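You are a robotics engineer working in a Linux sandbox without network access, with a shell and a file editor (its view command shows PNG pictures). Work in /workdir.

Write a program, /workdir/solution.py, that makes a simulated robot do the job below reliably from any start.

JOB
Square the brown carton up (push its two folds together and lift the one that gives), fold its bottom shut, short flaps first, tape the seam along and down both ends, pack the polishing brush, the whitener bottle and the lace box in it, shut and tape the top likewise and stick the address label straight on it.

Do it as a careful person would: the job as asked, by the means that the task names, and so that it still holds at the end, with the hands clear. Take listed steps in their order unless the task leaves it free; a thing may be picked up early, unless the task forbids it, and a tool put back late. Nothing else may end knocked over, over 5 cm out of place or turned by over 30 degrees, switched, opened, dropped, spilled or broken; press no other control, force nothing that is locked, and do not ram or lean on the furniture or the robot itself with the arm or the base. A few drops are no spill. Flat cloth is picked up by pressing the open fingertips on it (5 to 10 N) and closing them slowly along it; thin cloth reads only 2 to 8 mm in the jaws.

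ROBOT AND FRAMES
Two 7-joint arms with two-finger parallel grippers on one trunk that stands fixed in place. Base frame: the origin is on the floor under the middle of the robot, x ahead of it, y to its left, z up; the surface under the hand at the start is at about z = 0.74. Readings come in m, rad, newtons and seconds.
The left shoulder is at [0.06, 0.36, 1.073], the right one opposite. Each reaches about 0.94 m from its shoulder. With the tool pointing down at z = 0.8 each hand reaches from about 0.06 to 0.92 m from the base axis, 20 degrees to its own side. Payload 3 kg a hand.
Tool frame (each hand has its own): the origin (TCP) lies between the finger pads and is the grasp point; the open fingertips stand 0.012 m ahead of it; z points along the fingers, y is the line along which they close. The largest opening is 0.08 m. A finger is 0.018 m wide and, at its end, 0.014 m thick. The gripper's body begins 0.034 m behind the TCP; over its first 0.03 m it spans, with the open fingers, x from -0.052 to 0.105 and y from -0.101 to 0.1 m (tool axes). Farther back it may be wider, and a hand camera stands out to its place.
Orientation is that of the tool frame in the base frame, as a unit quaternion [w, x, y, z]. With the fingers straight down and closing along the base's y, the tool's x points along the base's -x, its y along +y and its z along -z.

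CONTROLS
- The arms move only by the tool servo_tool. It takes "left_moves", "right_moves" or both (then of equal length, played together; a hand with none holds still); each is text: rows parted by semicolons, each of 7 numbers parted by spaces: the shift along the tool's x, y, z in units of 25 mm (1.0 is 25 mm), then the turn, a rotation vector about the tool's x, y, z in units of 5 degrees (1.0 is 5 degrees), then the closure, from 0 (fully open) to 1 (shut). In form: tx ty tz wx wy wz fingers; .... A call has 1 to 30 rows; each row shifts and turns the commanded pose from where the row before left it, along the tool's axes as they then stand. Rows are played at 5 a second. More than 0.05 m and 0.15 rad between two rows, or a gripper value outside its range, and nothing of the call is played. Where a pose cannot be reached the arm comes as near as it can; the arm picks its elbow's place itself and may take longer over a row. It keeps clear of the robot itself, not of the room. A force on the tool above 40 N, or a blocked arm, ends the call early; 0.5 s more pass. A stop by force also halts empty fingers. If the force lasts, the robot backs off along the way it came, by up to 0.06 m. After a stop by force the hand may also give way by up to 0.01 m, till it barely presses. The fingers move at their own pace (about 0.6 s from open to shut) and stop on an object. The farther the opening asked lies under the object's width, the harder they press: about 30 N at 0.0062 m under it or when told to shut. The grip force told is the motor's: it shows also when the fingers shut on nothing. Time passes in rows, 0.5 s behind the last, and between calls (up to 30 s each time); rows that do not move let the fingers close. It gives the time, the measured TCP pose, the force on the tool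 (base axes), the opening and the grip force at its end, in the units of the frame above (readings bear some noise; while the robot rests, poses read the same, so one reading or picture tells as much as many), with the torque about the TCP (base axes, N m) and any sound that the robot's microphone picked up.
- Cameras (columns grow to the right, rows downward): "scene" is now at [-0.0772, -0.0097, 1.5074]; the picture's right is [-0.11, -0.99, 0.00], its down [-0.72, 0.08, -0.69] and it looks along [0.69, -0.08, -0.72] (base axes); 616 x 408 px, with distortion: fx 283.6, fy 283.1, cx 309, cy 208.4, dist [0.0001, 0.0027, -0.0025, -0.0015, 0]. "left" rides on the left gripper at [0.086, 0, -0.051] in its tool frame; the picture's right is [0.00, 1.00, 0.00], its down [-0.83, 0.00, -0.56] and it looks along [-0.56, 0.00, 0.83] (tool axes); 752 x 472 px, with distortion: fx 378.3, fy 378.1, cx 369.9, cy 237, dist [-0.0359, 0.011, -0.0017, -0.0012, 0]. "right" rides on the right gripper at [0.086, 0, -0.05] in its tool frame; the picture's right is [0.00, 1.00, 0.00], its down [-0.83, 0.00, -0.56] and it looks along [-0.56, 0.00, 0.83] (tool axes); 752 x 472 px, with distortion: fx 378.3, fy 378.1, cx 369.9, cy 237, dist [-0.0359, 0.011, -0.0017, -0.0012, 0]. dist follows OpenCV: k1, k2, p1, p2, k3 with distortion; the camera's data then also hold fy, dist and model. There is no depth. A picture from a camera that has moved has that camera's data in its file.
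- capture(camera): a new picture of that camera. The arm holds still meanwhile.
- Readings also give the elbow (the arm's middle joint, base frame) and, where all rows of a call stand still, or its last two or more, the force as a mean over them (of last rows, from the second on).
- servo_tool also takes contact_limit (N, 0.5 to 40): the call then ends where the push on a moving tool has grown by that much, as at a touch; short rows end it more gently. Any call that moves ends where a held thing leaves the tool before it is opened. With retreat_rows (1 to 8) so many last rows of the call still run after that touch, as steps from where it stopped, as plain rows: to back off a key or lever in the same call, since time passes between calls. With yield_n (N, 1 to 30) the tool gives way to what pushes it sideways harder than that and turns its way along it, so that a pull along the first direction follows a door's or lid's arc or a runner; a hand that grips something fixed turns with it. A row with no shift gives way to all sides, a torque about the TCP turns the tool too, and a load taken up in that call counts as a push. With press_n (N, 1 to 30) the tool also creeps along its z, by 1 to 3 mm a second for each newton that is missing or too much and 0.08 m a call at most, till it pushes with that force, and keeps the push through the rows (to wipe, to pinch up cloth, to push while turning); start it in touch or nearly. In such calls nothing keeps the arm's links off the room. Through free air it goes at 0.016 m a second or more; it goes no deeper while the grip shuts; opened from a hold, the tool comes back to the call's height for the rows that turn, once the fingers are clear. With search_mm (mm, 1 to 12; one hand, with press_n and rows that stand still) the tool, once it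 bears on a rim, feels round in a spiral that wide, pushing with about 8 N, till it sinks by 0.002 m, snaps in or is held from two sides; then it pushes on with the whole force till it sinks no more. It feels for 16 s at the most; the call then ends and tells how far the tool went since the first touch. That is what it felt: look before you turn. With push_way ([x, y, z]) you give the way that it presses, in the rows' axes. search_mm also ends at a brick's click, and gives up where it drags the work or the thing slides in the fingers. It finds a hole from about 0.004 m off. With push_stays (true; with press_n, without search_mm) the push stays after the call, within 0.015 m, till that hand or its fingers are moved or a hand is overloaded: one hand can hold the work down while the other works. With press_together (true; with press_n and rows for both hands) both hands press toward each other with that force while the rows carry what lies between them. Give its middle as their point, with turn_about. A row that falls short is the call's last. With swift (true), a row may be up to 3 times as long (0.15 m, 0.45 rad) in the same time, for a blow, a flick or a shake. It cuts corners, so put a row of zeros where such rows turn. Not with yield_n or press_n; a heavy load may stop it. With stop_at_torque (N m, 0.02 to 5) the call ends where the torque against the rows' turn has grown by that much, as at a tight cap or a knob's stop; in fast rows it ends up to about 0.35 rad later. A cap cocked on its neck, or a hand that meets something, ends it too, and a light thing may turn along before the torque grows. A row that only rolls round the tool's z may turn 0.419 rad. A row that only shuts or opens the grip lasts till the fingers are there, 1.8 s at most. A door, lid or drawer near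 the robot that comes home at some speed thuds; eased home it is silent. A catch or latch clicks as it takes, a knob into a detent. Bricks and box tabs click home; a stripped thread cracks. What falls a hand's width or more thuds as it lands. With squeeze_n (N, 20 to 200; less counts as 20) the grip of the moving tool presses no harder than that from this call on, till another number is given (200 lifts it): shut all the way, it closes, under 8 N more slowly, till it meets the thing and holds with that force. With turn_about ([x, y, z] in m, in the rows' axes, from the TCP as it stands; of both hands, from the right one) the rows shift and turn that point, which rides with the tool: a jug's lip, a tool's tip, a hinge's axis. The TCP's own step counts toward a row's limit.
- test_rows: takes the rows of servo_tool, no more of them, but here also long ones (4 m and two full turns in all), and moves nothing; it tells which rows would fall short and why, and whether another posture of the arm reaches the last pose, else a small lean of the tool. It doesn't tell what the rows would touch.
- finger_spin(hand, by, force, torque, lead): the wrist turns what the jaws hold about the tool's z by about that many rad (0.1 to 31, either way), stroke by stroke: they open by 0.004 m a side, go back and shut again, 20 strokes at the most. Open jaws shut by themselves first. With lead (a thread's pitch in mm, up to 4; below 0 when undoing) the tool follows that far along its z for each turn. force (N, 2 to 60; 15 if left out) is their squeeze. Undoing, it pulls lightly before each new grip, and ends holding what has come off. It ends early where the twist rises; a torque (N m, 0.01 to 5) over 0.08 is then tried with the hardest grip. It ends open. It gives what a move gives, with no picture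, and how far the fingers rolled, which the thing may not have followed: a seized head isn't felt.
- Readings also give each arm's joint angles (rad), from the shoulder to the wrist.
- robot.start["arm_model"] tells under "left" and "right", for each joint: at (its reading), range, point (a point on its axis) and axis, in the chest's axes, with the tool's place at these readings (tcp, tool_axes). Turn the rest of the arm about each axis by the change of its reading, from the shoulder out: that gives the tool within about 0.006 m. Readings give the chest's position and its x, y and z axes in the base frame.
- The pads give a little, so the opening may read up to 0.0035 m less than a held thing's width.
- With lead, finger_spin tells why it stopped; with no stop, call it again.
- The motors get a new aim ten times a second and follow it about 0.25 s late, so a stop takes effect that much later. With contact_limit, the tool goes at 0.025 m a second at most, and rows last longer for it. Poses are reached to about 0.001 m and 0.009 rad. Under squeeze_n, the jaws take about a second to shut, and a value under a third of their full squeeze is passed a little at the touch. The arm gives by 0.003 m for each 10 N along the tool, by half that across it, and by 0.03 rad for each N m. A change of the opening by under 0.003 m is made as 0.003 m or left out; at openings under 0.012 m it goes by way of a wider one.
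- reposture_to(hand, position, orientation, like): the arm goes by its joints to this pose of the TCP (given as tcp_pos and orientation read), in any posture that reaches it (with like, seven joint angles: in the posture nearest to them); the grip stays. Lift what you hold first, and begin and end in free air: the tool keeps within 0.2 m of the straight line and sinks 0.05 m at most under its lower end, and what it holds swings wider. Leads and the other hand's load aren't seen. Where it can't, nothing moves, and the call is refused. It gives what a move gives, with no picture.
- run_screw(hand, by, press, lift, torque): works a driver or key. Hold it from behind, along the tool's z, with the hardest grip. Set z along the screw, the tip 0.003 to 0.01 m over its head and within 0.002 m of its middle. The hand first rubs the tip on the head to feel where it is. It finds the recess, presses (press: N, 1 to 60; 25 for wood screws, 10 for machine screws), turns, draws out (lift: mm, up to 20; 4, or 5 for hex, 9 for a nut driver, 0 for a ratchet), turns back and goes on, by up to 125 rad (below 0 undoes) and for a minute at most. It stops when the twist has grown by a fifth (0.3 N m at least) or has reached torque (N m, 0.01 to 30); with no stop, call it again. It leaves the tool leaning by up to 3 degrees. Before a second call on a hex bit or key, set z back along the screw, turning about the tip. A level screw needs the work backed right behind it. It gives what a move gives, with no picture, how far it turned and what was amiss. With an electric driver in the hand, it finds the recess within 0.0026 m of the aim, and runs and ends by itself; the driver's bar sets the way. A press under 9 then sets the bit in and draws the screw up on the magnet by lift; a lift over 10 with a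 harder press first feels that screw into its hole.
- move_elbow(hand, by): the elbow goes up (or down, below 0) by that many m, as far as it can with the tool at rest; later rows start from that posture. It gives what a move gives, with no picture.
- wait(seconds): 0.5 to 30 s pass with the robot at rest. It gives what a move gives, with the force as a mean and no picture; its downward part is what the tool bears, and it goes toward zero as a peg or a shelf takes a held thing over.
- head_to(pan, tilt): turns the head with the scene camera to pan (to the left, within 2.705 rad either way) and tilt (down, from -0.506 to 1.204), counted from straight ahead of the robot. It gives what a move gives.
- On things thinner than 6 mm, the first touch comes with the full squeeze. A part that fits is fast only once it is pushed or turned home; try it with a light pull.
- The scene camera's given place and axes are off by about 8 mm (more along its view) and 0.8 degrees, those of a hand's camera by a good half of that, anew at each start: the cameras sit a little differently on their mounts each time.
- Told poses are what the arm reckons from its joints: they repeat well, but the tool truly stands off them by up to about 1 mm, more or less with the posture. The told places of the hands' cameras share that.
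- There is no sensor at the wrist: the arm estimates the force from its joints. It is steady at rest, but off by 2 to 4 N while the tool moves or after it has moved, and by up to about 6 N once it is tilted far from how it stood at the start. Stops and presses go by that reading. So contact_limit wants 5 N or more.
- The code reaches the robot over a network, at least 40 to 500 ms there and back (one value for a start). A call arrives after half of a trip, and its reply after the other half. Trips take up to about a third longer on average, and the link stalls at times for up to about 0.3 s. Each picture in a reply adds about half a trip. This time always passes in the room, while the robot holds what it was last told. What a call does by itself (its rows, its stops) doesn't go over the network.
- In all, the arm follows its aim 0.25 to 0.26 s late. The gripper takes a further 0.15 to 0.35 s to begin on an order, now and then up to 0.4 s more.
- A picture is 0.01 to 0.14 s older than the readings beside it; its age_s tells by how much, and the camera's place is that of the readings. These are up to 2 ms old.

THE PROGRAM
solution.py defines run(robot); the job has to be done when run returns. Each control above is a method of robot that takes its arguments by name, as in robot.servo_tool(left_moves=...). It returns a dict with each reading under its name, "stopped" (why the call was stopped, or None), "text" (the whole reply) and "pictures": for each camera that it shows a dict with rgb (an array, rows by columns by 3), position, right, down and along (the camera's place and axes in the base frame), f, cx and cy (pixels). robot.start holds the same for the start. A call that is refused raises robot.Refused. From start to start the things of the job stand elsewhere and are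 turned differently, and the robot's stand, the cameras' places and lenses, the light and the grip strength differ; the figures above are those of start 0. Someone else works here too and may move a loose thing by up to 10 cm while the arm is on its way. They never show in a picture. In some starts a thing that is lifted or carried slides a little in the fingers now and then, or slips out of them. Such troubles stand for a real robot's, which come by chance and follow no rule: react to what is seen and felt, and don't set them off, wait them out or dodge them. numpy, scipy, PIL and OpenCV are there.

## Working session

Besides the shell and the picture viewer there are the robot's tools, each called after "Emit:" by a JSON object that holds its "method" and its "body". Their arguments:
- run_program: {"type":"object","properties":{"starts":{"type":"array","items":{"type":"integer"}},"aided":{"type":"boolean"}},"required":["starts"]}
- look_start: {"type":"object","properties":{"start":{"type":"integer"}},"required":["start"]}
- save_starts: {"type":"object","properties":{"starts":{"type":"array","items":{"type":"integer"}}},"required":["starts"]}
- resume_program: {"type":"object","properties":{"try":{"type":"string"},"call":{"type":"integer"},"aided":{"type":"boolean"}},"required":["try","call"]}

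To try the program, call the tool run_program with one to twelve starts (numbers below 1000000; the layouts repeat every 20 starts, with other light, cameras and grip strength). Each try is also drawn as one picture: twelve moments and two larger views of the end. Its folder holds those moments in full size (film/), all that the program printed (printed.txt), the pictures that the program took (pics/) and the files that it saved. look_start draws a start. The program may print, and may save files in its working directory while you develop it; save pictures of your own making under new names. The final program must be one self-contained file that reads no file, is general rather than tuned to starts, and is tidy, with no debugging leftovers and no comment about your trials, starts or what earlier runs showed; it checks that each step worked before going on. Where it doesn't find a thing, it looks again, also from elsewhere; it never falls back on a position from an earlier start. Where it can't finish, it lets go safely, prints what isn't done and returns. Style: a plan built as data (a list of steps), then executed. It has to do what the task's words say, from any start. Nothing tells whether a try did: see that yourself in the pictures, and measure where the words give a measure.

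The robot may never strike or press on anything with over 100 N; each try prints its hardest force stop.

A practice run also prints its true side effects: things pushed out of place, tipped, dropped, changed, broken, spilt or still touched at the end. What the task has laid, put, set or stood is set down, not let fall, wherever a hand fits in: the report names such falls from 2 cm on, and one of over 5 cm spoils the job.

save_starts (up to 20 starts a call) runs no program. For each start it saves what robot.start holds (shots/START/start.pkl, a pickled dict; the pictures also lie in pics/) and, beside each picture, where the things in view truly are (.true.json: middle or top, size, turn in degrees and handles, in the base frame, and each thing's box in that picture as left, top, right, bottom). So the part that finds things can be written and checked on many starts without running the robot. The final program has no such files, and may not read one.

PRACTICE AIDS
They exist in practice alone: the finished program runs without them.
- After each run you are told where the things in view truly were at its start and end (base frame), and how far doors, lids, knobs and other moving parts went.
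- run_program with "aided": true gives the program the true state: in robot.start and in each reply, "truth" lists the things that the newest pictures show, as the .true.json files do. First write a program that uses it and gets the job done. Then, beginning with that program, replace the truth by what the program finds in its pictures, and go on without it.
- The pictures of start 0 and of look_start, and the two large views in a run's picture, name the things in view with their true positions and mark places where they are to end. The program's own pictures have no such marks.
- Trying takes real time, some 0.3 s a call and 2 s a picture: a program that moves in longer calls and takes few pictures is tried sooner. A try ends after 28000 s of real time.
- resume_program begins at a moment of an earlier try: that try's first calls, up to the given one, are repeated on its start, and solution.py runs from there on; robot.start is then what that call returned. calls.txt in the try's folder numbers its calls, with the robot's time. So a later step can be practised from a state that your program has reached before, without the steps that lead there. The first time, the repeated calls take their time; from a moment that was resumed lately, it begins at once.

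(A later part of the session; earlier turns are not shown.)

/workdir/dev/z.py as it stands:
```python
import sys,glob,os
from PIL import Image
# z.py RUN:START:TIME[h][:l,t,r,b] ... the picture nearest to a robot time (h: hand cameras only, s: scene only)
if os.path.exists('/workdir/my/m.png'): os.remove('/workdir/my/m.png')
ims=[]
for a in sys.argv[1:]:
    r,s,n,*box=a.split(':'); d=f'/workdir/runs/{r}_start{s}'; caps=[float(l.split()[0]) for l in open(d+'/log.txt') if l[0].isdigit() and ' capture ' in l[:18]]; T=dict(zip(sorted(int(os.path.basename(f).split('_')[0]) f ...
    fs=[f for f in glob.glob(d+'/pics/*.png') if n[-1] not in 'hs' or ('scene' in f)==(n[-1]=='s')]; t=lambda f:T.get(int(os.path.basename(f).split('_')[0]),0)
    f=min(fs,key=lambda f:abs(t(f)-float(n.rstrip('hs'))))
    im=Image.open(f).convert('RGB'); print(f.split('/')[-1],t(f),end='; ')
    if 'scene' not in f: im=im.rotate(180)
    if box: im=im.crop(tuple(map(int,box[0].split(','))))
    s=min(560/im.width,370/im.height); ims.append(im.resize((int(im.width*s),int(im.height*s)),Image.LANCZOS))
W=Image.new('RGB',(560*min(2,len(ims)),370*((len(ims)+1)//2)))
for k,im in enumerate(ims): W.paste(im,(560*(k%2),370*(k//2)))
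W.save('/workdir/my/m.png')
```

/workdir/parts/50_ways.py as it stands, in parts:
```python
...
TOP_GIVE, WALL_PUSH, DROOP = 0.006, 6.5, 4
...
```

```bash
cd /workdir
cat parts/40_hands.py parts/60_bench.py
```

```text
# ---------------------------------------------------------------- moving

class Hands:
    """Drives both arms and keeps track of what they were told."""

    def __init__(self, robot):
        self.robot = robot
        self.planner = Planner(robot.start)
        self.now = robot.start
        self.aim = {h: self.pose(h) for h in HANDS}
        self.load = {h: NO_LOAD for h in HANDS}
        self.trail = []

    def pose(self, hand):
        w, x, y, z = self.now[hand + "_orientation"]
        return Pose(np.array(self.now[hand + "_tcp_pos"]), Rotation.from_quat([x, y, z, w]).as_matrix(),
                    self.now[hand + "_finger_gap"])

    def posture(self, hand):
        return np.array(self.now[hand + "_joint angles"])

    def force(self, hand):
        return np.array(self.now[hand + "_contact_force"])

    def torque(self, hand):
        return np.array(self.now[hand + "_torque"])

    def gap(self, hand):
        return self.now[hand + "_finger_gap"]

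    def wait(self, seconds):
        self.now = self.robot.wait(seconds=seconds)

    def follow(self, tracks, step=0.04, swing=0.13, hold=0, **options):
        """Takes the hands through their poses together. Tells whether a touch ended it early."""
        rows = {h: [self.aim[h]] for h in tracks}
        for goals in zip(*tracks.values()):
            legs = {h: (rows[h][-1], goal, Rotation.from_matrix(rows[h][-1].R.T @ goal.R).as_rotvec())
                    for h, goal in zip(tracks, goals)}
            count = max(math.ceil(max(np.linalg.norm(b.p - a.p) / step, np.linalg.norm(w) / swing, 0.5) - 1e-6)
                        for a, b, w in legs.values())
            for h, (a, b, w) in legs.items():
                rows[h] += [Pose(a.p + (b.p - a.p) * k, a.R @ Rotation.from_rotvec(w * k).as_matrix(), b.gap)
                            for k in np.arange(1, count + 1) / count]
        for h in rows:
            rows[h] += [rows[h][-1]] * hold
        for first in range(0, len(next(iter(rows.values()))) - 1, 30):
            part = {h: rows[h][first:first + 31] for h in rows}
            self.now = self.robot.servo_tool(**{h + "_moves": self.text(part[h]) for h in part}, **options)
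            short = "out of reach" in self.now["text"]
            passed = [{**self.aim, **dict(zip(part, poses))} for poses in zip(*part.values())]
            if short or self.now["stopped"]:
                del passed[2 + np.argmin([sum(math.dist(aims[h].p, self.pose(h).p) for h in part) for aims in passed[1:]]):]
                passed[-1].update({h: self.pose(h)._replace(gap=passed[-1][h].gap) for h in part})
            self.trail += passed[:-1]
            self.aim = passed[-1]
            if "contact_limit" in options and "changed by" in (self.now["stopped"] or ""):
                return True
            if short or self.now["stopped"]:
                self.fail({h: self.posture(h) for h in part},
                          self.now["stopped"] or next(line for line in self.now["text"].split("\n") if "out of reach" in line))
        return False

    def fail(self, postures, why):
        """Gives a move up, and has the planner prefer other postures from now on."""
        for hand, posture in postures.items():
            self.planner.shunned[hand].append(posture)
        raise Trouble(why)

    @staticmethod
    def text(poses):
        rows = []
        for a, b in zip(poses, poses[1:]):
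            spin = Rotation.from_matrix(a.R.T @ b.R).as_rotvec(degrees=True) / 5
            closure = min(1.0, max(0.0, 1 - b.gap / OPEN))
            rows.append(" ".join(f"{v:.5f}" for v in (*(a.R.T @ (b.p - a.p) / 0.025), *spin, closure)))
        return ";".join(rows)

    def play(self, tracks, first, last=None, **options):
        return self.follow({h: poses[first:last] for h, poses in tracks.items()}, **options)

    def move(self, hand, *poses, **options):
        return self.follow({hand: poses}, **options)

    def shift(self, hand, by, gap=None, **options):
        return self.move(hand, shifted(self.aim[hand], by, gap), **options)

    def grip(self, gaps, hold=3, **options):
        self.follow({h: [self.aim[h]._replace(gap=gap)] for h, gap in gaps.items()}, hold=hold, **options)

    def back_out(self, holding):
        """Goes back to free air along the way that the hands came, less its loops; those that hold something stay shut."""
        trail, way = self.trail, [self.aim]
        while trail:
            k = next((k for k, aims in enumerate(trail) if all(alike(aims[h], way[-1][h]) for h in HANDS)), len(trail) - 1)
            if any(trail[k][h].gap > way[-1][h].gap + 0.015 for h in HANDS):
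                way += 4 * [{h: way[-1][h]._replace(gap=trail[k][h].gap) for h in HANDS}]
            trail, way = trail[:k], way + [trail[k]]
        try:
            self.follow({h: [aims[h]._replace(gap=0.0) if h in holding else aims[h] for aims in way] for h in HANDS})
        except Trouble:
            self.grip({h: 0.0 if h in holding else min(self.gap(h) + 0.02, OPEN) for h in HANDS})
            self.follow({h: [shifted(self.aim[h], 0.07 * Z)] for h in HANDS}, step=0.01)
        finally:
            self.trail = []

    def alight(self, poses):
        """Comes down on something hard, so slowly at last that it does not knock."""
        self.follow({h: [shifted(pose, 0.02 * Z)] for h, pose in poses.items()}, step=0.02)
        self.follow({h: [shifted(pose, 0.007 * Z)] for h, pose in poses.items()}, step=0.005)
        self.follow({h: [pose] for h, pose in poses.items()}, step=0.0012, hold=1)

    def feel_down(self, hand, pose, above, below):
        """Lowers the hand until it bears on something near a pose. Gives the height of the first touch over that pose."""
        self.move(hand, shifted(pose, above * Z), step=0.01, hold=1)
        free = self.force(hand)[2]
        while self.force(hand)[2] < free + 6:
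            if self.aim[hand].p[2] < pose.p[2] - below:
                raise Trouble(f"the {hand} hand felt nothing")
            self.shift(hand, -0.003 * Z, step=0.001, hold=1)
        return self.aim[hand].p[2] + (self.force(hand)[2] - free) / STIFFNESS - pose.p[2]

    def balls(self, hand, q):
        """Balls that cover an arm, its hand and its load in postures q (n x 7)."""
        arm = self.planner.arms[hand]
        _, _, p, R = arm.forward(q)
        own = hand_balls(p, R, np.full(len(q), max(self.gap(hand), self.aim[hand].gap)), self.load[hand])
        links = arm.balls(q)
        return own, (np.concatenate([links[0], own[0]], 1), np.concatenate([links[1], own[1]]))

    def all_balls(self):
        sets = [self.planner.arms["left"].bases]
        for h in HANDS:
            centres, radii = self.balls(h, self.posture(h)[None])[1]
            sets.append((centres[0], radii))
        return [np.concatenate(column) for column in zip(*sets)]

    def rooms(self, hand, q, other, blocks):
        """For postures (n x 7), the clearance from the robot itself, from the other arm and from each block."""
        own, whole = self.balls(hand, q)
        return np.column_stack([self.planner.arms[hand].room(q, own, []),
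                                between(*whole, *self.balls(OTHER[hand], other[None])[1]) - 0.01,
                                *(clearance(*whole, [block]) for block in (TRUNK, *blocks))])

    def route(self, hand, begin, end, other, blocks):
        """Postures to pass through so that the arm gets from begin to end clear of everything, or None."""
        if np.abs(end - begin).max() < 0.02:
            return [end]
        ends = np.array([begin, end])
        tight = self.rooms(hand, ends, other, blocks)
        if tight[1].min() < -0.0105:
            return None

        def free(a, b, samples=22):
            line = (a[..., None, :] + (b - a)[..., None, :] * np.linspace(0, 1, samples)[:, None]).reshape(-1, 7)
            away = np.linalg.norm((line[:, None] - ends)[..., :6], axis=2)
            needed = np.minimum((tight - 0.004 + 0.015 * away[..., None]).min(1), 0.03)
            return (self.rooms(hand, line, other, blocks) > needed).reshape(-1, samples * tight.shape[1]).all(1)

        path = [begin, end] if free(begin, end)[0] else self.planner.connect(hand, begin, end, free)
        stops = [0]
        while path and stops[-1] < len(path) - 1:
            beyond = free(path[stops[-1]], np.array(path[stops[-1] + 1:]))
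            stops.append(stops[-1] + 1 + np.flatnonzero(beyond).max(initial=0))
        return path and [path[k] for k in stops[1:]]

    def swing(self, hand, end, pose=None, halvings=1):
        """Goes to a posture by the joints, in legs short enough to stay on the checked line. Tells whether it could."""
        begin = self.posture(hand)
        _, _, p, R = self.planner.arms[hand].forward(np.linspace(begin, end, 9))
        far = np.abs((end - begin) * vec(1, 1, 1, 1, 0.7, 0.7, 0.4)).max()
        if far < 0.01 and not pose:
            return True
        if far < 1 and p[:, 2].min() > p[::8, 2].min() - 0.03 and np.linalg.norm(p[4] - p[::8].mean(0)) < 0.12:
            p, R, _ = pose or (p[-1], R[-1], None)
            x, y, z, w = Rotation.from_matrix(R).as_quat()
            try:
                self.now = self.robot.reposture_to(hand=hand, position=p.tolist(), orientation=[w, x, y, z], like=end.tolist())
            except self.robot.Refused:
                halvings -= 1
            else:
                self.aim[hand] = (self.pose(hand) if self.now["stopped"] else Pose(p, R, 0))._replace(gap=self.aim[hand].gap)
                if self.now["stopped"]:
                    self.fail({hand: end}, self.now["stopped"])
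                return np.abs(self.posture(hand) - end).max() < 0.25
        return halvings >= 0 and self.swing(hand, (begin + end) / 2, None, halvings) and self.swing(hand, end, pose, halvings)

    def parkings(self, hand):
        """Postures high up on the arm's own side: the usual one, one farther out and one drawn in."""
        arm = self.planner.arms[hand]
        p = np.array([(0.4, 0.52, 1.22), (0.38, 0.66, 1.26), (0.3, 0.48, 1.35)]) * (1, -arm.inward, 1)
        return arm.solve(np.tile(vec(0, -0.2, 0, 2.0, 0, 1.2, 0), (3, 1)), p, tool_axes(-Z, -X), 12)[0]

    def parked_balls(self, hand):
        centres, radii = self.balls(hand, self.parkings(hand)[:1])[1]
        return centres, radii + 0.015

    def moves_to(self, choices, blocks, busy):
        """Postures that take the arms, one at a time, to where their choices begin. One without parks, unless it is busy."""
        stations = [np.array([self.posture(h)] if h == busy else
                             [self.posture(h), *self.parkings(h), *(choices[h].postures[:1] if h in choices else ())])
                    for h in HANDS]
        goal = tuple(len(own) - 1 if h in choices or h == busy else 1 for h, own in zip(HANDS, stations))

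        def effort(a, b):
            return sum(1 + np.linalg.norm(own[i] - own[j]) for own, i, j in zip(stations, a, b) if i != j)

        queue, moves = [(0, 0, (0, 0), (0, 0), 0)], {}
        while queue and goal not in moves:
            _, spent, before, state, k = heapq.heappop(queue)
            if state in moves:
                continue
            route = self.route(HANDS[k], stations[k][before[k]], stations[k][state[k]], stations[1 - k][state[1 - k]],
                               [FLOOR, *blocks]) if moves else []
            if route is not None:
                moves[state] = moves.get(before, []) + [(HANDS[k], q) for q in route]
                for k, own in enumerate(stations):
                    for after in ((*state[:k], i, *state[k + 1:]) for i in range(1, len(own))):
                        far = spent + effort(state, after)
                        heapq.heappush(queue, (far + effort(after, goal), far, state, after, k))
        return moves.get(goal)

    def rehearse(self, tracks):
        """Asks the robot whether it can follow the tracks, before they are begun."""
        if any(len(poses) > 1 for poses in tracks.values()):
            verdict = self.robot.test_rows(**{h + "_moves": self.text(poses) for h, poses in tracks.items()})["text"]
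            if "every row is in reach" not in verdict:
                self.fail({h: self.posture(h) for h in tracks}, verdict)

    def take_up(self, choices, blocks, busy=None):
        def pose_at(hand, q):
            return choices[hand].way.poses[0] if hand in choices and (q == choices[hand].postures[0]).all() else None

        self.trail = []
        for _ in range(4):
            moves = self.moves_to(choices, blocks, busy)
            if moves and all(self.swing(hand, q, pose_at(hand, q)) for hand, q in moves):
                return self.rehearse({h: [self.aim[h], *choice.way.poses[1:31]] for h, choice in choices.items()})
        self.fail({h: choice.postures[0] for h, choice in choices.items()}, "the arms found no free way")

    def park(self, blocks, busy=None):
        self.take_up({}, blocks, busy)


# ---------------------------------------------------------------- what is known of the workplace

def blocks_of(name, pose):
    """Blocks that cover a thing where it stands."""
    def block(x, y, yaw, length, width, height):
        return upright_block(posed(vec(x, y, 0), pose), pose[2] + yaw, length, width, TABLE, TABLE + height)

    if name == GUN:
        return ([block(0.036, 0.011, yaw, 0.104, 0.06, 0.058) for yaw in (0, 60, 120)]
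                + [block(-0.088, -0.017, 0, 0.135, 0.035, 0.048), block(0.115, -0.03, -30, 0.09, 0.04, 0.058)])
    if name == LEAFLET:
        axes = turn(Z, pose[2]) @ turn(Y, 19)
        return [Block(posed(TABLE * Z, pose) + axes @ vec(0.074, 0, 0.15), axes, vec(0.08, 0.215, 0.16))]
    return [block(*{BOX: (0, 0, 0, 0.085, 0.048, 0.03), BRUSH: (0, 0, 0, 0.12, 0.042, 0.038),
                    BOTTLE: (0, 0, 0, 0.04, 0.04, 0.071), FALLEN: (0, 0, 0, 0.071, 0.042, 0.042),
                    LABEL: (0.014, 0, 0, 0.142, 0.12, 0.076), ON_EDGE: (0, 0, 0, 0.31, 0.062, 0.112)}[name])]


def looking_ways(target, gap):
    """The hand's camera circles over a point."""
    ways = []
    for first in range(0, 360, 45):
        poses = []
        for azimuth in range(first, first + 151, 30):
            R = tool_axes(leaning(heading(azimuth), -17), heading(azimuth))
            poses.append(placed(target - 0.34 * leaning(heading(azimuth), 17), R, CAMERA, gap))
        ways.append(Way(poses))
    return ways


def for_both(ways, *arguments):
    return {hand: ways(*arguments, hand) for hand in HANDS}


class Bench:
    """The robot's knowledge of the table and what is on it, and the means to keep that up to date."""

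    def __init__(self, robot):
        self.robot = robot
        self.hands = Hands(robot)
        self.planner = self.hands.planner
        self.mounts = {camera: np.zeros(6) for camera in ("scene", *HANDS)}
        self.table, self.fixed, self.leaflets = None, [], {}
        self.carton, self.maybe = None, []
        self.things, self.held, self.rated = {}, {}, {}
        self.lost, self.homes, self.found_again = {}, {}, {}

    @property
    def edge(self):
        return self.table.centre[0] - self.table.half[0]

    def blocks(self, *without):
        """Everything that is not to be touched."""
        return self.fixed + [block for name, pose in self.things.items() if name not in without
                             for block in blocks_of(name, pose)]

    def everything(self):
        return self.blocks() + ([self.carton.block()] if self.carton else [])

    # looking

    def view(self, camera="scene"):
        return View(self.robot.capture(camera=camera)["pictures"][camera], self.mounts[camera], self.hands.all_balls())

    def free(self, view):
        """Where a picture shows the table's top, hidden neither by the arms nor by the carton."""
        floor = view.on_level(view.rays, TABLE)
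        free = (view.arm_depth > 2) & (np.abs(floor - self.table.centre)[..., :2] < self.table.half[:2] - 0.004).all(2)
        if self.carton and self.carton.shear > 10:
            free &= ~grown(shape_of(view, view.project(self.carton.panels())), 2)
        return free

    def kind(self, name):
        return self.found_again.get(name, KINDS[name])

    def sight(self, view, name, near=None, seen=0.7, kind=None):
        """The best sighting of a thing, or None. The fallen bottle's ends are told apart by its cap."""
        for s in sightings(view, kind or self.kind(name), self.free(view)):
            apart = clearance(vec(*s.pose[:2], TABLE + 0.02)[None], 0.0, self.blocks(name)) > 0
            if s.match > 0.66 and s.seen > seen and apart and (near is None or math.dist(s.pose[:2], near[:2]) < 0.16):
                for pose in (s.pose, s.pose + 180 * Z):
                    if name != FALLEN or teal(*view.sample(view.colour, view.project(posed(FALLEN_CAP[None], pose)))[0]):
                        return s._replace(pose=pose)
        return None

    def note_room(self, view):
        """Walls behind and to the right of the table, cupboards behind the robot, and the leaflets."""
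        self.table = table_top(view)
        right = self.table.centre[1] - self.table.half[1]
        self.fixed = [upright_block((self.edge + 1.2, 0), 0, 1, 4, 0, 2.5),
                      upright_block((0.5, right - 0.52), 0, 4, 1, 0, 2.5),
                      upright_block((self.edge - 0.96, right - 0.05), 0, 1, 1, 0, 2.5)]
        for s in sightings(view, KINDS[LEAFLET], self.free(view)):
            if s.match > 0.73 and s.seen > 0.15 and s.pose[0] > self.edge + 0.3 and abs(s.pose[2]) < 40:
                self.leaflets[bool(s.pose[1] > 0.15)] = s.pose
        self.fixed += [block for pose in self.leaflets.values() for block in blocks_of(LEAFLET, pose)]

    def aim_head(self, pan=0.0, tilt=0.0):
        self.hands.now = self.robot.head_to(pan=math.atan2(-0.1, self.edge + 0.3) + pan,
                                            tilt=math.atan2(0.7, self.edge + 0.28) + tilt)

    def review(self, view):
        """Notes the new places of things that the picture no longer shows at their old ones, and names them."""
        moved = []
        for name, pose in self.things.items():
            s = self.sight(view, name, pose, seen=0.6)
            if s and math.dist(s.pose[:2], pose[:2]) > 0.012:
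                if s.match > agreement(view, self.kind(name), pose, s.patch, self.free(view))[0] + 0.1:
                    self.things[name] = s.pose
                    moved.append(name)
        return moved

    def look_down(self, target, slant):
        """A hand camera's view from above a point, or None."""
        rated = self.choose_either(gazing_ways(target, slant), bulk=[self.carton.block()])
        return rated[1] and self.view(*self.take_up(rated))

    def fit_carton(self, view, guesses, reach):
        fits = [refine_carton(view, guess) for guess in search_carton(view, guesses, reach)]
        return max(fits, key=lambda fit: fit[1], default=(None, 0))

    def expect(self, likeliest, *others):
        """Notes the states that the next move may leave the carton in."""
        self.maybe = [likeliest, self.carton, *others]
        self.carton = likeliest

    def locate(self):
        """Clears the view and finds the carton and the loose things anew."""
        self.hands.park(self.everything())
        view = self.view()
        carton, score = self.fit_carton(view, self.maybe, 0.035)
        if score < 0.8:
            turned = [c._replace(yaw=c.yaw + yaw) for c in self.maybe for yaw in range(-24, 25, 6)]
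            carton, score = max((carton, score), self.fit_carton(view, turned, 0.12), key=lambda fit: fit[1])
        if score < 0.65:
            raise Trouble("the carton is not to be made out")
        self.carton, self.maybe = carton, [carton]
        self.review(view)
        return carton

    def recheck(self):
        """Makes sure that nothing was moved while the arms were on their way."""
        view = self.view()
        shifts = np.array([(x, y, 0) for x in np.arange(-0.11, 0.111, 0.005) for y in np.arange(-0.11, 0.111, 0.005)])
        scores = carton_scores(view, self.carton, shifts)
        here = scores[np.linalg.norm(shifts, axis=1) < 0.008].max()
        moved = self.review(view) + ["carton"] * bool(scores.max() > max(here + 0.1, 0.6))
        if moved:
            raise Trouble("moved meanwhile: " + ", ".join(moved))

    # reaching

    def choose(self, ways, bulk=(), without=(), each=12, close=(), load=None):
        """The merit and the best choice for each hand that has ways; another hand is taken as parked."""
        rated = {}
        for h in ways:
            rated[h] = self.planner.rate(h, ways[h], self.blocks(*without), bulk, load or self.hands.load[h], each, close)
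            if not rated[h]:
                return 0, None
        if len(rated) == 2:
            return self.planner.pair(rated["left"], rated["right"])
        merit, choice = beside(rated[h], *self.hands.parked_balls(OTHER[h]))
        return merit, choice and {h: choice}

    def choose_either(self, ways, **options):
        return max((self.choose({h: ways}, **options) for h in HANDS), key=lambda rated: rated[0])

    def pickings(self, name, hand, carton, moved=0 * X):
        """The good choices with which a hand can pick a thing up beside the carton, the best first."""
        key = (name, hand, repr(self.things), repr(moved))
        if key not in self.rated:
            ways = fetching_ways(self.things[name] + moved, GRIPS[name])
            choices = self.planner.rate(hand, ways, self.blocks(name), each=THOROUGH)
            self.rated[key] = varied([choice for choice in choices if choice.merit > 0.4], 40)
        block = carton.block()
        return [choice for choice in self.rated[key] if clearance(*choice.balls, [block]).min() > 0.008]

    def take_up(self, rated, busy=None):
        """Brings the hands to the beginnings of their chosen ways. Gives the ways' poses."""
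        if not rated[1]:
            raise Trouble("the arms cannot reach there")
        self.hands.take_up(rated[1], self.everything(), busy)
        return {h: choice.way.poses for h, choice in rated[1].items()}

    def begin(self, rated):
        """Takes up the chosen ways, sets the fingers and looks once more."""
        tracks = self.take_up(rated)
        self.hands.play(tracks, 0, 1, hold=2)
        self.recheck()
        return tracks
```

```bash
cd /workdir; cat parts/78_label.py parts/80_plan.py; grep -E "^#=|FAILED" runs/083_start83/log.txt | cut -c1-220 | sed -n 5,48p
```

```text
def labelling_plan(bench, carton, each):
    """The merit, the hand, and the side of its camera with which the label can be both peeled off and laid on."""
    pose, best = bench.things[LABEL], (0, None, None)
    for hand, camera in itertools.product(HANDS, (1, -1)):
        merit = bench.choose({hand: peeling_ways(pose, camera)}, [*blocks_of(LABEL, pose), carton.block()], [LABEL], each)[0]
        if merit > best[0]:
            merit = min(merit, bench.choose({hand: laying_ways(carton, camera)}, [carton.block()], each=each)[0])
            best = max(best, (merit, hand, camera), key=lambda plan: plan[0])
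    return best


def labelling_merit(bench, carton, to_beat, each):
    return labelling_plan(bench, carton, each)[0] if LABEL in bench.things else 1


def peel_label(bench):
    if LABEL not in bench.things:
        return
    hands, pose = bench.hands, bench.things[LABEL]
    _, hand, camera = labelling_plan(bench, bench.carton, THOROUGH)
    if not hand:
        raise Trouble("no hand can bring the label to the carton")
    feeder = blocks_of(LABEL, pose)
    tracks = bench.begin(bench.choose({hand: peeling_ways(pose, camera)}, [*feeder, bench.carton.block()], [LABEL], THOROUGH))
    hands.play(tracks, 1, 2, step=0.015)
    hands.play(tracks, 2, 4, step=0.005, hold=1)
    hands.play(tracks, 4, 5, hold=5, squeeze_n=FIRM)
    if not 0.0001 < hands.gap(hand) < 0.002:
        raise Trouble(f"the {hand} hand missed the label's tab")
    hands.play(tracks, 5, 6, step=0.005)
    hands.play(tracks, 6, step=0.012, hold=1)
    if hands.gap(hand) < 0.0001:
        raise Trouble("the label slipped from the fingers")
    del bench.things[LABEL]
    bench.fixed += feeder
    bench.held[hand], hands.load[hand] = (LABEL, camera, pose), LABEL_LOAD


def lay_label(bench):
    hands = bench.hands
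    for hand, (_, camera, _) in list(bench.held.items()):
        tracks = bench.begin(bench.choose({hand: laying_ways(bench.carton, camera)}, [bench.carton.block()], each=THOROUGH))
        hands.play(tracks, 1, 2, step=0.008)
        hands.play(tracks, 2, 6, step=0.004, hold=2)
        hands.play(tracks, 6, 7, hold=3)
        del bench.held[hand]
        hands.load[hand] = NO_LOAD
        hands.play(tracks, 7, 8, step=0.004, hold=2)
        hands.play(tracks, 8, step=0.015)
    label_on_top(bench)


def label_on_top(bench):
    """The pose of the label where it lies flat on the carton."""
    carton = bench.locate()
    view = bench.view()
    top = shape_of(view, [view.project(carton.ring(0.01, CARD))])
    up = RIM[carton.stance] + CARD - TABLE
    kind = Kind([prism(0, 0, LABEL_LENGTH, 0.076, up, up + 0.0005)], white, (carton.yaw,))
    for seen in sightings(view, kind, top & (view.arm_depth > 2)):
        if seen.match > 0.78:
            return seen.pose
    raise Trouble("the label does not lie flat on the carton")


def press_label(bench):
    hands, pose = bench.hands, label_on_top(bench)
    rated = bench.choose_either(dabbing_ways(bench.carton, pose), bulk=[bench.carton.block()], each=THOROUGH)
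    (hand, poses), = bench.begin(rated).items()
    height = hands.feel_down(hand, poses[1], 0.008, 0.012)
    dabs = [shifted(dab, (height + up) * Z) for dab in poses[1:-1] for up in (0.008, -0.006, -0.006, -0.006, 0.008)]
    hands.move(hand, *dabs[1:], step=0.005)
    hands.move(hand, poses[-1], step=0.02)
    if abs(wrap(label_on_top(bench)[2] - bench.carton.yaw, 180)) > 6:
        print("The label sits askew.")


# ---------------------------------------------------------------- the plan

ROOMY, WORKABLE, TRIES = 0.8, 0.2, 7

PLAN = [
    ("find the things", [survey]),
    ("square the carton up", [slide_clear, open_carton, stand_up, true_up]),
    ("fold the bottom shut", [partial(need, GUN), partial(make_room, shutting_merit, ROOMY), fold_short_flaps, fold_long_flaps]),
    ("tape the bottom", [partial(need, GUN), partial(make_room, shutting_merit, WORKABLE), tape_seam]),
    ("turn the carton over", [partial(make_room, turning_merit, ROOMY), turn_over]),
    ("pack the lace box", [partial(need, BOX), partial(make_room, packing_merit, ROOMY), partial(pack, BOX)]),
    ("pack the polishing brush", [partial(need, BRUSH), partial(make_room, packing_merit, WORKABLE), partial(pack, BRUSH)]),
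    ("pack the whitener bottle", [partial(need, BOTTLE), partial(make_room, packing_merit, WORKABLE), partial(pack, BOTTLE)]),
    ("fold the top shut", [partial(make_room, shutting_merit, WORKABLE), fold_short_flaps, fold_long_flaps]),
    ("tape the top", [partial(need, GUN), partial(make_room, shutting_merit, WORKABLE), tape_seam]),
    ("lay the label on", [partial(need, LABEL), partial(make_room, labelling_merit, 2 * WORKABLE), peel_label, lay_label]),
    ("press the label down", [press_label]),
    ("put the tape gun back", [partial(need, GUN), return_gun]),
]


def let_go(bench):
    """After a mishap: draws the hands back, sets down what they hold and looks at everything anew."""
    hands = bench.hands
    stopped_at = {hand: hands.pose(hand).p for hand in HANDS}
    hands.back_out(bench.held)
    hands.wait(1)
    bench.rated = {}
    for hand, (name, _, pose) in list(bench.held.items()):
        if hands.gap(hand) < (0.0001 if name == LABEL else 0.01):
            print(f"The {name} has slipped out of the {hand} hand.")
            del bench.held[hand]
            bench.lost[name], hands.load[hand] = stopped_at[hand], NO_LOAD
            if name == GUN:
                bench.homes.setdefault(name, pose)
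        elif name != LABEL:
            put_back(bench, hand)
    if bench.carton:
        bench.locate()
        for name in list(bench.lost):
            find_again(bench, name)
    for name, set_right in 3 * [(FALLEN, stand_bottle_up), (ON_EDGE, lay_gun_flat)]:
        if name in bench.things:
            set_right(bench)


def carry_out(bench, text, acts):
    """Does one step of the plan, letting go and beginning it again after a mishap. Tells whether it is done."""
    bench.planner.shunned = {h: [] for h in HANDS}
    for attempt in range(TRIES + 1):
        try:
            if attempt:
                let_go(bench)
            if attempt < TRIES:
                for act in acts:
                    bench.hands.trail = []
                    act(bench)
                return True
        except (Trouble, bench.robot.Refused) as trouble:
            print(f"Trouble while trying to {text}: {trouble}")
    return False


def run(robot):
    bench = Bench(robot)
    for done, (text, acts) in enumerate(PLAN):
        if not carry_out(bench, text, acts):
            print("Not done: " + "; ".join(text for text, _ in PLAN[done:]))
            return
    print("The carton is packed, taped and labelled.")
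#= 1 true_up t=177 real 48 cpu 3 bottom up 0.4280 -0.3324 yaw -36.3 sh 90.8 fl [ 2. -2. -2.  7.] | [0.38, -0.401, 0.876] -36.0/90 LW=89 
#= 2 need t=177 real 0 cpu 0 bottom up 0.4280 -0.3324 yaw -36.3 sh 90.8 fl [ 2. -2. -2.  7.] | [0.38, -0.401, 0.876] -36.0/90 LW=89 
#= 2 make_room t=305 real 298 cpu 68 bottom up 0.4190 -0.2435 yaw 51.7 sh 87.8 fl [-0. -1.  4.  3.] | [0.485, -0.298, 0.876] 51.0/90 LW=89 
#= 2 fold_short_flaps t=351 real 47 cpu 5 bottom up 0.4144 -0.2453 yaw 50.3 sh 88.0 fl [ -2. 102.   4. 104.] | [0.48, -0.303, 0.876] 49.0/90 LBF=104 LW=88 
#= 2 fold_long_flaps t=387 real 34 cpu 2 bottom up 0.4154 -0.2475 yaw 51.3 sh 86.0 fl [65. 88. 52. 90.] | [0.482, -0.304, 0.876] 50.0/90 FBF=51 LBF=96 LW=88 BBF=46 
#= 3 need t=387 real 0 cpu 0 bottom up 0.4154 -0.2475 yaw 51.3 sh 86.0 fl [65. 88. 52. 90.] | [0.482, -0.304, 0.876] 50.0/90 FBF=51 LBF=96 LW=88 BBF=46 
#= 3 make_room t=428 real 44 cpu 10 bottom up 0.4400 -0.2445 yaw 53.3 sh 86.9 fl [69. 88. 48. 89.] | [0.509, -0.297, 0.876] 52.0/90 LBF=89 FBF=51 LW=88 BBF=46 
FAILED 3 tape_seam t=428 Trouble('the tape gun cannot be led over the carton') ['tape_seam:2249']
#= 3 tape_seam t=428 real 2 cpu 0 bottom up 0.4400 -0.2445 yaw 53.3 sh 86.9 fl [69. 88. 48. 89.] | [0.509, -0.297, 0.876] 52.0/90 LBF=89 FBF=51 LW=88 BBF=46 
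#= 3 need t=432 real 0 cpu 0 bottom up 0.4401 -0.2447 yaw 53.3 sh 86.8 fl [69. 88. 47. 89.] | [0.509, -0.297, 0.876] 52.0/90 LBF=89 FBF=51 LW=88 BBF=46 
#= 3 make_room t=432 real 1 cpu 1 bottom up 0.4401 -0.2447 yaw 53.3 sh 86.8 fl [69. 88. 47. 89.] | [0.509, -0.297, 0.876] 52.0/90 LBF=89 FBF=51 LW=88 BBF=46 
FAILED 3 tape_seam t=432 Trouble('the tape gun cannot be led over the carton') ['tape_seam:2249']
#= 3 tape_seam t=432 real 2 cpu 0 bottom up 0.4401 -0.2447 yaw 53.3 sh 86.8 fl [69. 88. 47. 89.] | [0.509, -0.297, 0.876] 52.0/90 LBF=89 FBF=51 LW=88 BBF=46 
#= 3 need t=437 real 0 cpu 0 bottom up 0.4402 -0.2447 yaw 53.3 sh 86.8 fl [69. 89. 46. 88.] | [0.509, -0.297, 0.876] 52.0/90 LBF=89 FBF=51 LW=88 BBF=46 
#= 3 make_room t=437 real 1 cpu 1 bottom up 0.4402 -0.2447 yaw 53.3 sh 86.8 fl [69. 89. 46. 88.] | [0.509, -0.297, 0.876] 52.0/90 LBF=89 FBF=51 LW=88 BBF=46 
FAILED 3 tape_seam t=437 Trouble('the tape gun cannot be led over the carton') ['tape_seam:2249']
#= 3 tape_seam t=437 real 2 cpu 0 bottom up 0.4402 -0.2447 yaw 53.3 sh 86.8 fl [69. 89. 46. 88.] | [0.509, -0.297, 0.876] 52.0/90 LBF=89 FBF=51 LW=88 BBF=46 
#= 3 need t=441 real 0 cpu 0 bottom up 0.4402 -0.2448 yaw 53.2 sh 86.8 fl [69. 89. 46. 88.] | [0.509, -0.297, 0.876] 52.0/90 LBF=89 FBF=51 LW=88 BBF=46 
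#= 3 make_room t=441 real 1 cpu 1 bottom up 0.4402 -0.2448 yaw 53.2 sh 86.8 fl [69. 89. 46. 88.] | [0.509, -0.297, 0.876] 52.0/90 LBF=89 FBF=51 LW=88 BBF=46 
#= 3 tape_seam t=590 real 198 cpu 5 bottom up 0.4421 -0.2462 yaw 53.3 sh 90.0 fl [90. 90. 90. 90.] | [0.512, -0.298, 0.876] 53.0/90 LW=88 LBF=93 FBF=90 BBF=90 RBF=101 
#= 4 make_room t=624 real 36 cpu 5 bottom up 0.4891 -0.2809 yaw 21.2 sh 90.0 fl [90. 90. 90. 90.] | [0.519, -0.362, 0.876] 21.0/90 LBF=93 FBF=90 LW=88 BBF=90 RBF=101 
#= 4 turn_over t=675 real 46 cpu 2 upright 0.4885 -0.2826 yaw 22.2 sh 90.0 fl [ 1. -1.  0.  1.] | [0.522, -0.361, 0.792] -159.0/90  
#= 5 need t=675 real 0 cpu 0 upright 0.4885 -0.2826 yaw 22.2 sh 90.0 fl [ 1. -1.  0.  1.] | [0.522, -0.361, 0.792] -159.0/90  
#= 5 make_room t=701 real 33 cpu 10 upright 0.4390 -0.2802 yaw 29.3 sh 90.0 fl [ 0. -0. -0.  3.] | [0.483, -0.353, 0.792] -152.0/90  
#= 5 pack t=752 real 55 cpu 3 upright 0.4380 -0.2854 yaw 30.9 sh 90.0 fl [-1. -0.  1.  5.] | [0.484, -0.357, 0.792] -150.0/90  brush [0.362, 0.127, 0.759]/160.0/0 bottle [0.35, -0.082, 0.775]/90.0/0 box [0.436, -0.318, 0
#= 6 need t=752 real 0 cpu 0 upright 0.4380 -0.2854 yaw 30.9 sh 90.0 fl [-1. -0.  1.  5.] | [0.484, -0.357, 0.792] -150.0/90  
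#= 6 make_room t=752 real 2 cpu 1 upright 0.4380 -0.2854 yaw 30.9 sh 90.0 fl [-1. -0.  1.  5.] | [0.484, -0.357, 0.792] -150.0/90  
#= 6 pack t=803 real 50 cpu 3 upright 0.4376 -0.2850 yaw 31.7 sh 90.1 fl [-0. -0. -0.  6.] | [0.484, -0.356, 0.792] -150.0/90  brush [0.452, -0.262, 0.765]/-59.0/8 bottle [0.35, -0.082, 0.775]/90.0/0 box [0.43, -0.321, 0
#= 7 need t=803 real 0 cpu 0 upright 0.4376 -0.2850 yaw 31.7 sh 90.1 fl [-0. -0. -0.  6.] | [0.484, -0.356, 0.792] -150.0/90  
#= 7 make_room t=803 real 1 cpu 1 upright 0.4376 -0.2850 yaw 31.7 sh 90.1 fl [-0. -0. -0.  6.] | [0.484, -0.356, 0.792] -150.0/90  
#= 7 pack t=847 real 47 cpu 2 upright 0.4368 -0.2862 yaw 31.7 sh 90.1 fl [-1. -1. -1.  4.] | [0.483, -0.357, 0.792] -150.0/90  brush [0.452, -0.262, 0.765]/-60.0/7 bottle [0.398, -0.256, 0.781]/-4.0/6 box [0.429, -0.322,
#= 8 make_room t=847 real 1 cpu 1 upright 0.4368 -0.2862 yaw 31.7 sh 90.1 fl [-1. -1. -1.  4.] | [0.483, -0.357, 0.792] -150.0/90  
#= 8 fold_short_flaps t=890 real 38 cpu 3 upright 0.4357 -0.2846 yaw 30.8 sh 90.1 fl [-3. 89.  1. 96.] | [0.482, -0.357, 0.792] -150.0/90 RTF=94 
#= 8 fold_long_flaps t=926 real 30 cpu 2 upright 0.4375 -0.2839 yaw 30.5 sh 90.1 fl [52. 89. 56. 89.] | [0.482, -0.357, 0.792] -150.0/90 FTF=51 RTF=94 BTF=48 
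#= 9 need t=926 real 0 cpu 0 upright 0.4375 -0.2839 yaw 30.5 sh 90.1 fl [52. 89. 56. 89.] | [0.482, -0.357, 0.792] -150.0/90 FTF=51 RTF=94 BTF=48 
#= 9 make_room t=926 real 0 cpu 0 upright 0.4375 -0.2839 yaw 30.5 sh 90.1 fl [52. 89. 56. 89.] | [0.482, -0.357, 0.792] -150.0/90 FTF=51 RTF=94 BTF=48 
#= 9 tape_seam t=1082 real 207 cpu 3 upright 0.4380 -0.2872 yaw 30.8 sh 90.0 fl [90. 90. 90. 90.] | [0.485, -0.359, 0.792] -150.0/90 RTF=96 BTF=90 FTF=90 LTF=93 LW=88 
#= 10 need t=1082 real 0 cpu 0 upright 0.4380 -0.2872 yaw 30.8 sh 90.0 fl [90. 90. 90. 90.] | [0.485, -0.359, 0.792] -150.0/90 RTF=96 BTF=90 FTF=90 LTF=93 LW=88 
#= 10 make_room t=1082 real 0 cpu 0 upright 0.4380 -0.2872 yaw 30.8 sh 90.0 fl [90. 90. 90. 90.] | [0.485, -0.359, 0.792] -150.0/90 RTF=96 BTF=90 FTF=90 LTF=93 LW=88 
#= 10 peel_label t=1107 real 20 cpu 1 upright 0.4380 -0.2872 yaw 30.8 sh 90.0 fl [90. 90. 90. 90.] | [0.485, -0.359, 0.792] -150.0/90 LTF=93 LW=88 BTF=90 FTF=90 RTF=96 
#= 10 lay_label t=1128 real 28 cpu 1 upright 0.4567 -0.2802 yaw 36.6 sh 90.0 fl [90. 90. 90. 90.] | [0.513, -0.346, 0.792] -144.0/90 RTF=96 FTF=90 
#= 11 press_label t=1179 real 41 cpu 1 upright 0.4572 -0.2798 yaw 36.9 sh 90.0 fl [90. 90. 90. 90.] | [0.514, -0.346, 0.792] -143.0/90 RTF=94 FTF=90 
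#= 12 need t=1179 real 0 cpu 0 upright 0.4572 -0.2798 yaw 36.9 sh 90.0 fl [90. 90. 90. 90.] | [0.514, -0.346, 0.792] -143.0/90 RTF=94 FTF=90 
#= 12 return_gun t=1179 real 0 cpu 0 upright 0.4572 -0.2798 yaw 36.9 sh 90.0 fl [90. 90. 90. 90.] | [0.514, -0.346, 0.792] -143.0/90 RTF=94 FTF=90 
```

```bash
cd /workdir; for s in 83 98 94; do echo == $s; awk '/^## 10 peel_label/{n++} n==1' runs/083_start$s/log.txt | awk '/^#= 10 lay_label/{print; exit} {print}' | grep -v reposture | sed -E 's/l p\[[^]]*\] F\[[^]]*\] g[^ ]* r/r/; s/ T\[[^]]*\]//' | cut -c1-200 | tail -16; done
```

```text
== 83
1100.6 servo_tool {'right_moves': 6, 'squeeze_n': 200} r p[0.5364, -0.0574, 0.8387] F[5.8, 0.1, 10.3] g0.5/40 []
1104.5 servo_tool {'right_moves': 17} r p[0.5676, -0.0483, 0.9068] F[0.3, -1.2, -3.3] g0.3/40 []
1106.9 servo_tool {'right_moves': 9} r p[0.5678, -0.0482, 0.9936] F[0.4, -1.3, -3.4] g0.3/40 []
#= 10 peel_label t=1107 real 20 cpu 1 upright 0.4380 -0.2872 yaw 30.8 sh 90.0 fl [90. 90. 90. 90.] | [0.485, -0.359, 0.792] -150.0/90 LTF=93 LW=88 BTF=90 FTF=90 RTF=96 
## 10 lay_label
1111.9 test_rows {'right_moves': 8} l pNone FNone g0.0/0 r pNone FNone g0.0/0  ['every row is in reach']
1113.2 servo_tool {'right_moves': 3} r p[0.4759, -0.3124, 0.9884] F[-0.2, -1.5, -1.3] g0.3/40 []
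1113.2 capture {'camera': 'scene'}  [0.485, -0.359, 0.792] -150.0/90 FTF=90 LTF=93 BTF=90 RTF=96 LW=88
1115.7 servo_tool {'right_moves': 8} r p[0.4758, -0.3123, 0.9297] F[-2.1, -0.2, 0.0] g0.3/40 []
1119.7 servo_tool {'right_moves': 17} r p[0.4933, -0.302, 0.8866] F[-0.8, -1.2, -1.3] g0.3/39 []
1121.5 servo_tool {'right_moves': 4} r p[0.4934, -0.302, 0.8866] F[-0.6, -0.9, -1.2] g12.2/0 []
1123.8 servo_tool {'right_moves': 9} r p[0.5048, -0.295, 0.9096] F[-0.6, -0.6, -2.9] g12.2/0 []
1125.4 servo_tool {'right_moves': 5} r p[0.5118, -0.2908, 0.9803] F[0.2, -2.0, -1.6] g12.2/0 []
1128.2 capture {'camera': 'scene'}  [0.513, -0.346, 0.792] -144.0/90 RTF=96 FTF=90
1128.2 capture {'camera': 'scene'}  [0.513, -0.346, 0.792] -144.0/90 RTF=96 FTF=90
#= 10 lay_label t=1128 real 28 cpu 1 upright 0.4567 -0.2802 yaw 36.6 sh 90.0 fl [90. 90. 90. 90.] | [0.513, -0.346, 0.792] -144.0/90 RTF=96 FTF=90 
== 98
1017.4 servo_tool {'right_moves': 9} r p[0.5591, 0.1145, 0.9936] F[0.1, -1.7, -1.8] g0.2/40 []
#= 10 peel_label t=1017 real 22 cpu 1 upright 0.4405 -0.2090 yaw -129.1 sh 90.0 fl [90. 90. 90. 90.] | [0.372, -0.153, 0.792] 50.0/90 RTF=92 FTF=90 BTF=90 BBF=90 LTF=96 
## 10 lay_label
1021.1 test_rows {'right_moves': 8} l pNone FNone g0.0/0 r pNone FNone g0.0/0  ['every row is in reach']
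1022.4 servo_tool {'right_moves': 3} r p[0.4209, -0.1682, 0.988] F[0.5, -2.9, 1.3] g0.2/40 []
1022.4 capture {'camera': 'scene'}  [0.372, -0.153, 0.792] 50.0/90 FTF=90 RTF=92 BTF=90 LTF=96 LW=88 BBF=90
1025.0 servo_tool {'right_moves': 8} r p[0.4207, -0.1684, 0.93] F[0.1, -3.7, 1.4] g0.2/40 []
1029.0 servo_tool {'right_moves': 17} r p[0.4338, -0.1523, 0.887] F[0.0, -3.1, -0.8] g0.2/39 []
1030.7 servo_tool {'right_moves': 4} r p[0.4339, -0.1522, 0.8865] F[-0.3, -2.9, -0.9] g12.4/0 []
1033.1 servo_tool {'right_moves': 9} r p[0.4417, -0.1421, 0.9095] F[-0.6, -3.4, -0.4] g12.4/0 []
1034.7 servo_tool {'right_moves': 5} r p[0.4466, -0.1357, 0.9801] F[0.1, -3.0, -0.2] g12.4/0 []
1038.5 capture {'camera': 'scene'}  [0.373, -0.151, 0.792] 50.0/90 
1038.5 capture {'camera': 'scene'}  [0.373, -0.151, 0.792] 50.0/90 
FAILED 10 lay_label t=1038 Trouble('the label does not lie flat on the carton') ['lay_label:2436', 'label_on_top:2449']
1038.5 capture {'camera': 'scene'}  [0.373, -0.151, 0.792] 50.0/90 
#= 10 lay_label t=1038 real 32 cpu 1 upright 0.4415 -0.2075 yaw -129.2 sh 90.0 fl [90. 90. 90. 90.] | [0.373, -0.151, 0.792] 50.0/90  
== 94
1002.7 servo_tool {'right_moves': 9} r p[0.6471, 0.0569, 0.9938] F[-0.8, 0.5, 1.9] g0.3/42 []
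#= 10 peel_label t=1003 real 20 cpu 1 upright 0.5153 -0.1909 yaw -150.2 sh 90.0 fl [90. 90. 90. 90.] | [0.473, -0.117, 0.792] 30.0/90 RTF=96 FTF=91 BTF=90 LTF=101 LBF=90 LW=89 
## 10 lay_label
OTHER POSTURE [ 0.47  0.51 -0.    1.57 -0.05  1.92 -1.62] [0.421, 0.517, 0.054, 1.573, -0.063, 1.929, -1.604]
1006.3 test_rows {'right_moves': 8} l pNone FNone g0.0/0 r pNone FNone g0.0/0  ['every row is in reach']
1007.6 servo_tool {'right_moves': 3} r p[0.5119, -0.1454, 0.9885] F[-1.7, -0.3, -0.9] g0.3/42 []
1007.6 capture {'camera': 'scene'}  [0.473, -0.117, 0.792] 30.0/90 FTF=91 BTF=90 RTF=96 LTF=101 LW=89 LBF=90
1010.1 servo_tool {'right_moves': 8} r p[0.5117, -0.1455, 0.93] F[-2.2, -0.5, -0.9] g0.3/42 []
1014.1 servo_tool {'right_moves': 17} r p[0.5297, -0.1353, 0.8866] F[-1.4, -1.4, 0.4] g0.3/42 []
1015.9 servo_tool {'right_moves': 4} r p[0.5297, -0.1353, 0.8866] F[-1.2, -1.7, 0.0] g12.2/0 []
1018.3 servo_tool {'right_moves': 9} r p[0.541, -0.1289, 0.9095] F[-1.3, -1.8, -1.0] g12.2/0 []
1019.9 servo_tool {'right_moves': 5} r p[0.5481, -0.1248, 0.9796] F[-0.8, -0.4, -1.0] g12.2/0 []
OTHER POSTURE [ 0.14 -0.09 -0.09  1.96 -0.09  1.54 -0.96] [0.229, -0.086, -0.173, 1.962, -0.093, 1.541, -0.953]
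1024.1 capture {'camera': 'scene'}  [0.474, -0.116, 0.792] 30.0/90 
1024.1 capture {'camera': 'scene'}  [0.474, -0.116, 0.792] 30.0/90 
#= 10 lay_label t=1024 real 27 cpu 1 upright 0.5169 -0.1901 yaw -150.3 sh 90.0 fl [90. 90. 90. 90.] | [0.474, -0.116, 0.792] 30.0/90  
```

```bash
cd /workdir; for s in 98 94 91 82 85 88; do echo -n "$s: "; awk '/^## 10 peel_label/{n++} n==1' runs/083_start$s/log.txt | grep -m1 squeeze_n | sed -E 's/ T\[[^]]*\]//' | cut -c60-220; done; ls runs/083_start98/film; python3 dev/z.py 083:98:1022.4s:200,100,420,250 083:98:1038.5s 083:83:1113.2s:260,100,480,250 083:94:1007.6s:200,60,420,210
```

```text
98: 0.4007, 0.5196, 1.2201] F[-0.1, 1.4, -0.3] g0.0/31 r p[0.5257, 0.1183, 0.8375] F[3.3, -1.8, 5.9] g0.2/40 []
94: .4004, 0.5206, 1.2202] F[-0.7, 0.0, 1.2] g0.0/33 r p[0.6169, 0.07, 0.8377] F[1.3, -2.7, 9.2] g0.3/42 []
91: .6945, 0.0179, 0.8404] F[-5.8, 2.6, 13.5] g0.4/41 r p[0.3997, -0.5199, 1.2204] F[-0.8, -1.6, 0.8] g58.1/0 []
82: .5226, 0.1042, 0.8362] F[0.7, 3.7, 8.1] g0.3/36 r p[0.4008, -0.5198, 1.2195] F[1.1, 0.5, -1.7] g57.9/0 []
85: .4779, -0.0148, 0.837] F[5.3, 3.0, 3.9] g0.4/29 r p[0.3996, -0.5201, 1.2201] F[-1.9, 0.7, 0.1] g58.1/0 []
88: 0.4007, 0.5197, 1.2196] F[-0.6, -0.7, 0.1] g0.0/16 r p[0.443, 0.0257, 0.8376] F[3.3, 0.8, 6.3] g0.6/22 []
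00_0s.png
01_157s.png
02_452s.png
03_696s.png
04_910s.png
05_1039s.png
06_1046s.png
07_1050s.png
08_1054s.png
09_1058s.png
10_1061s.png
11_1064s.png
532_scene.png 1022.4; 540_scene.png 1038.5; 563_scene.png 1113.2; 513_scene.png 1007.6; 
```

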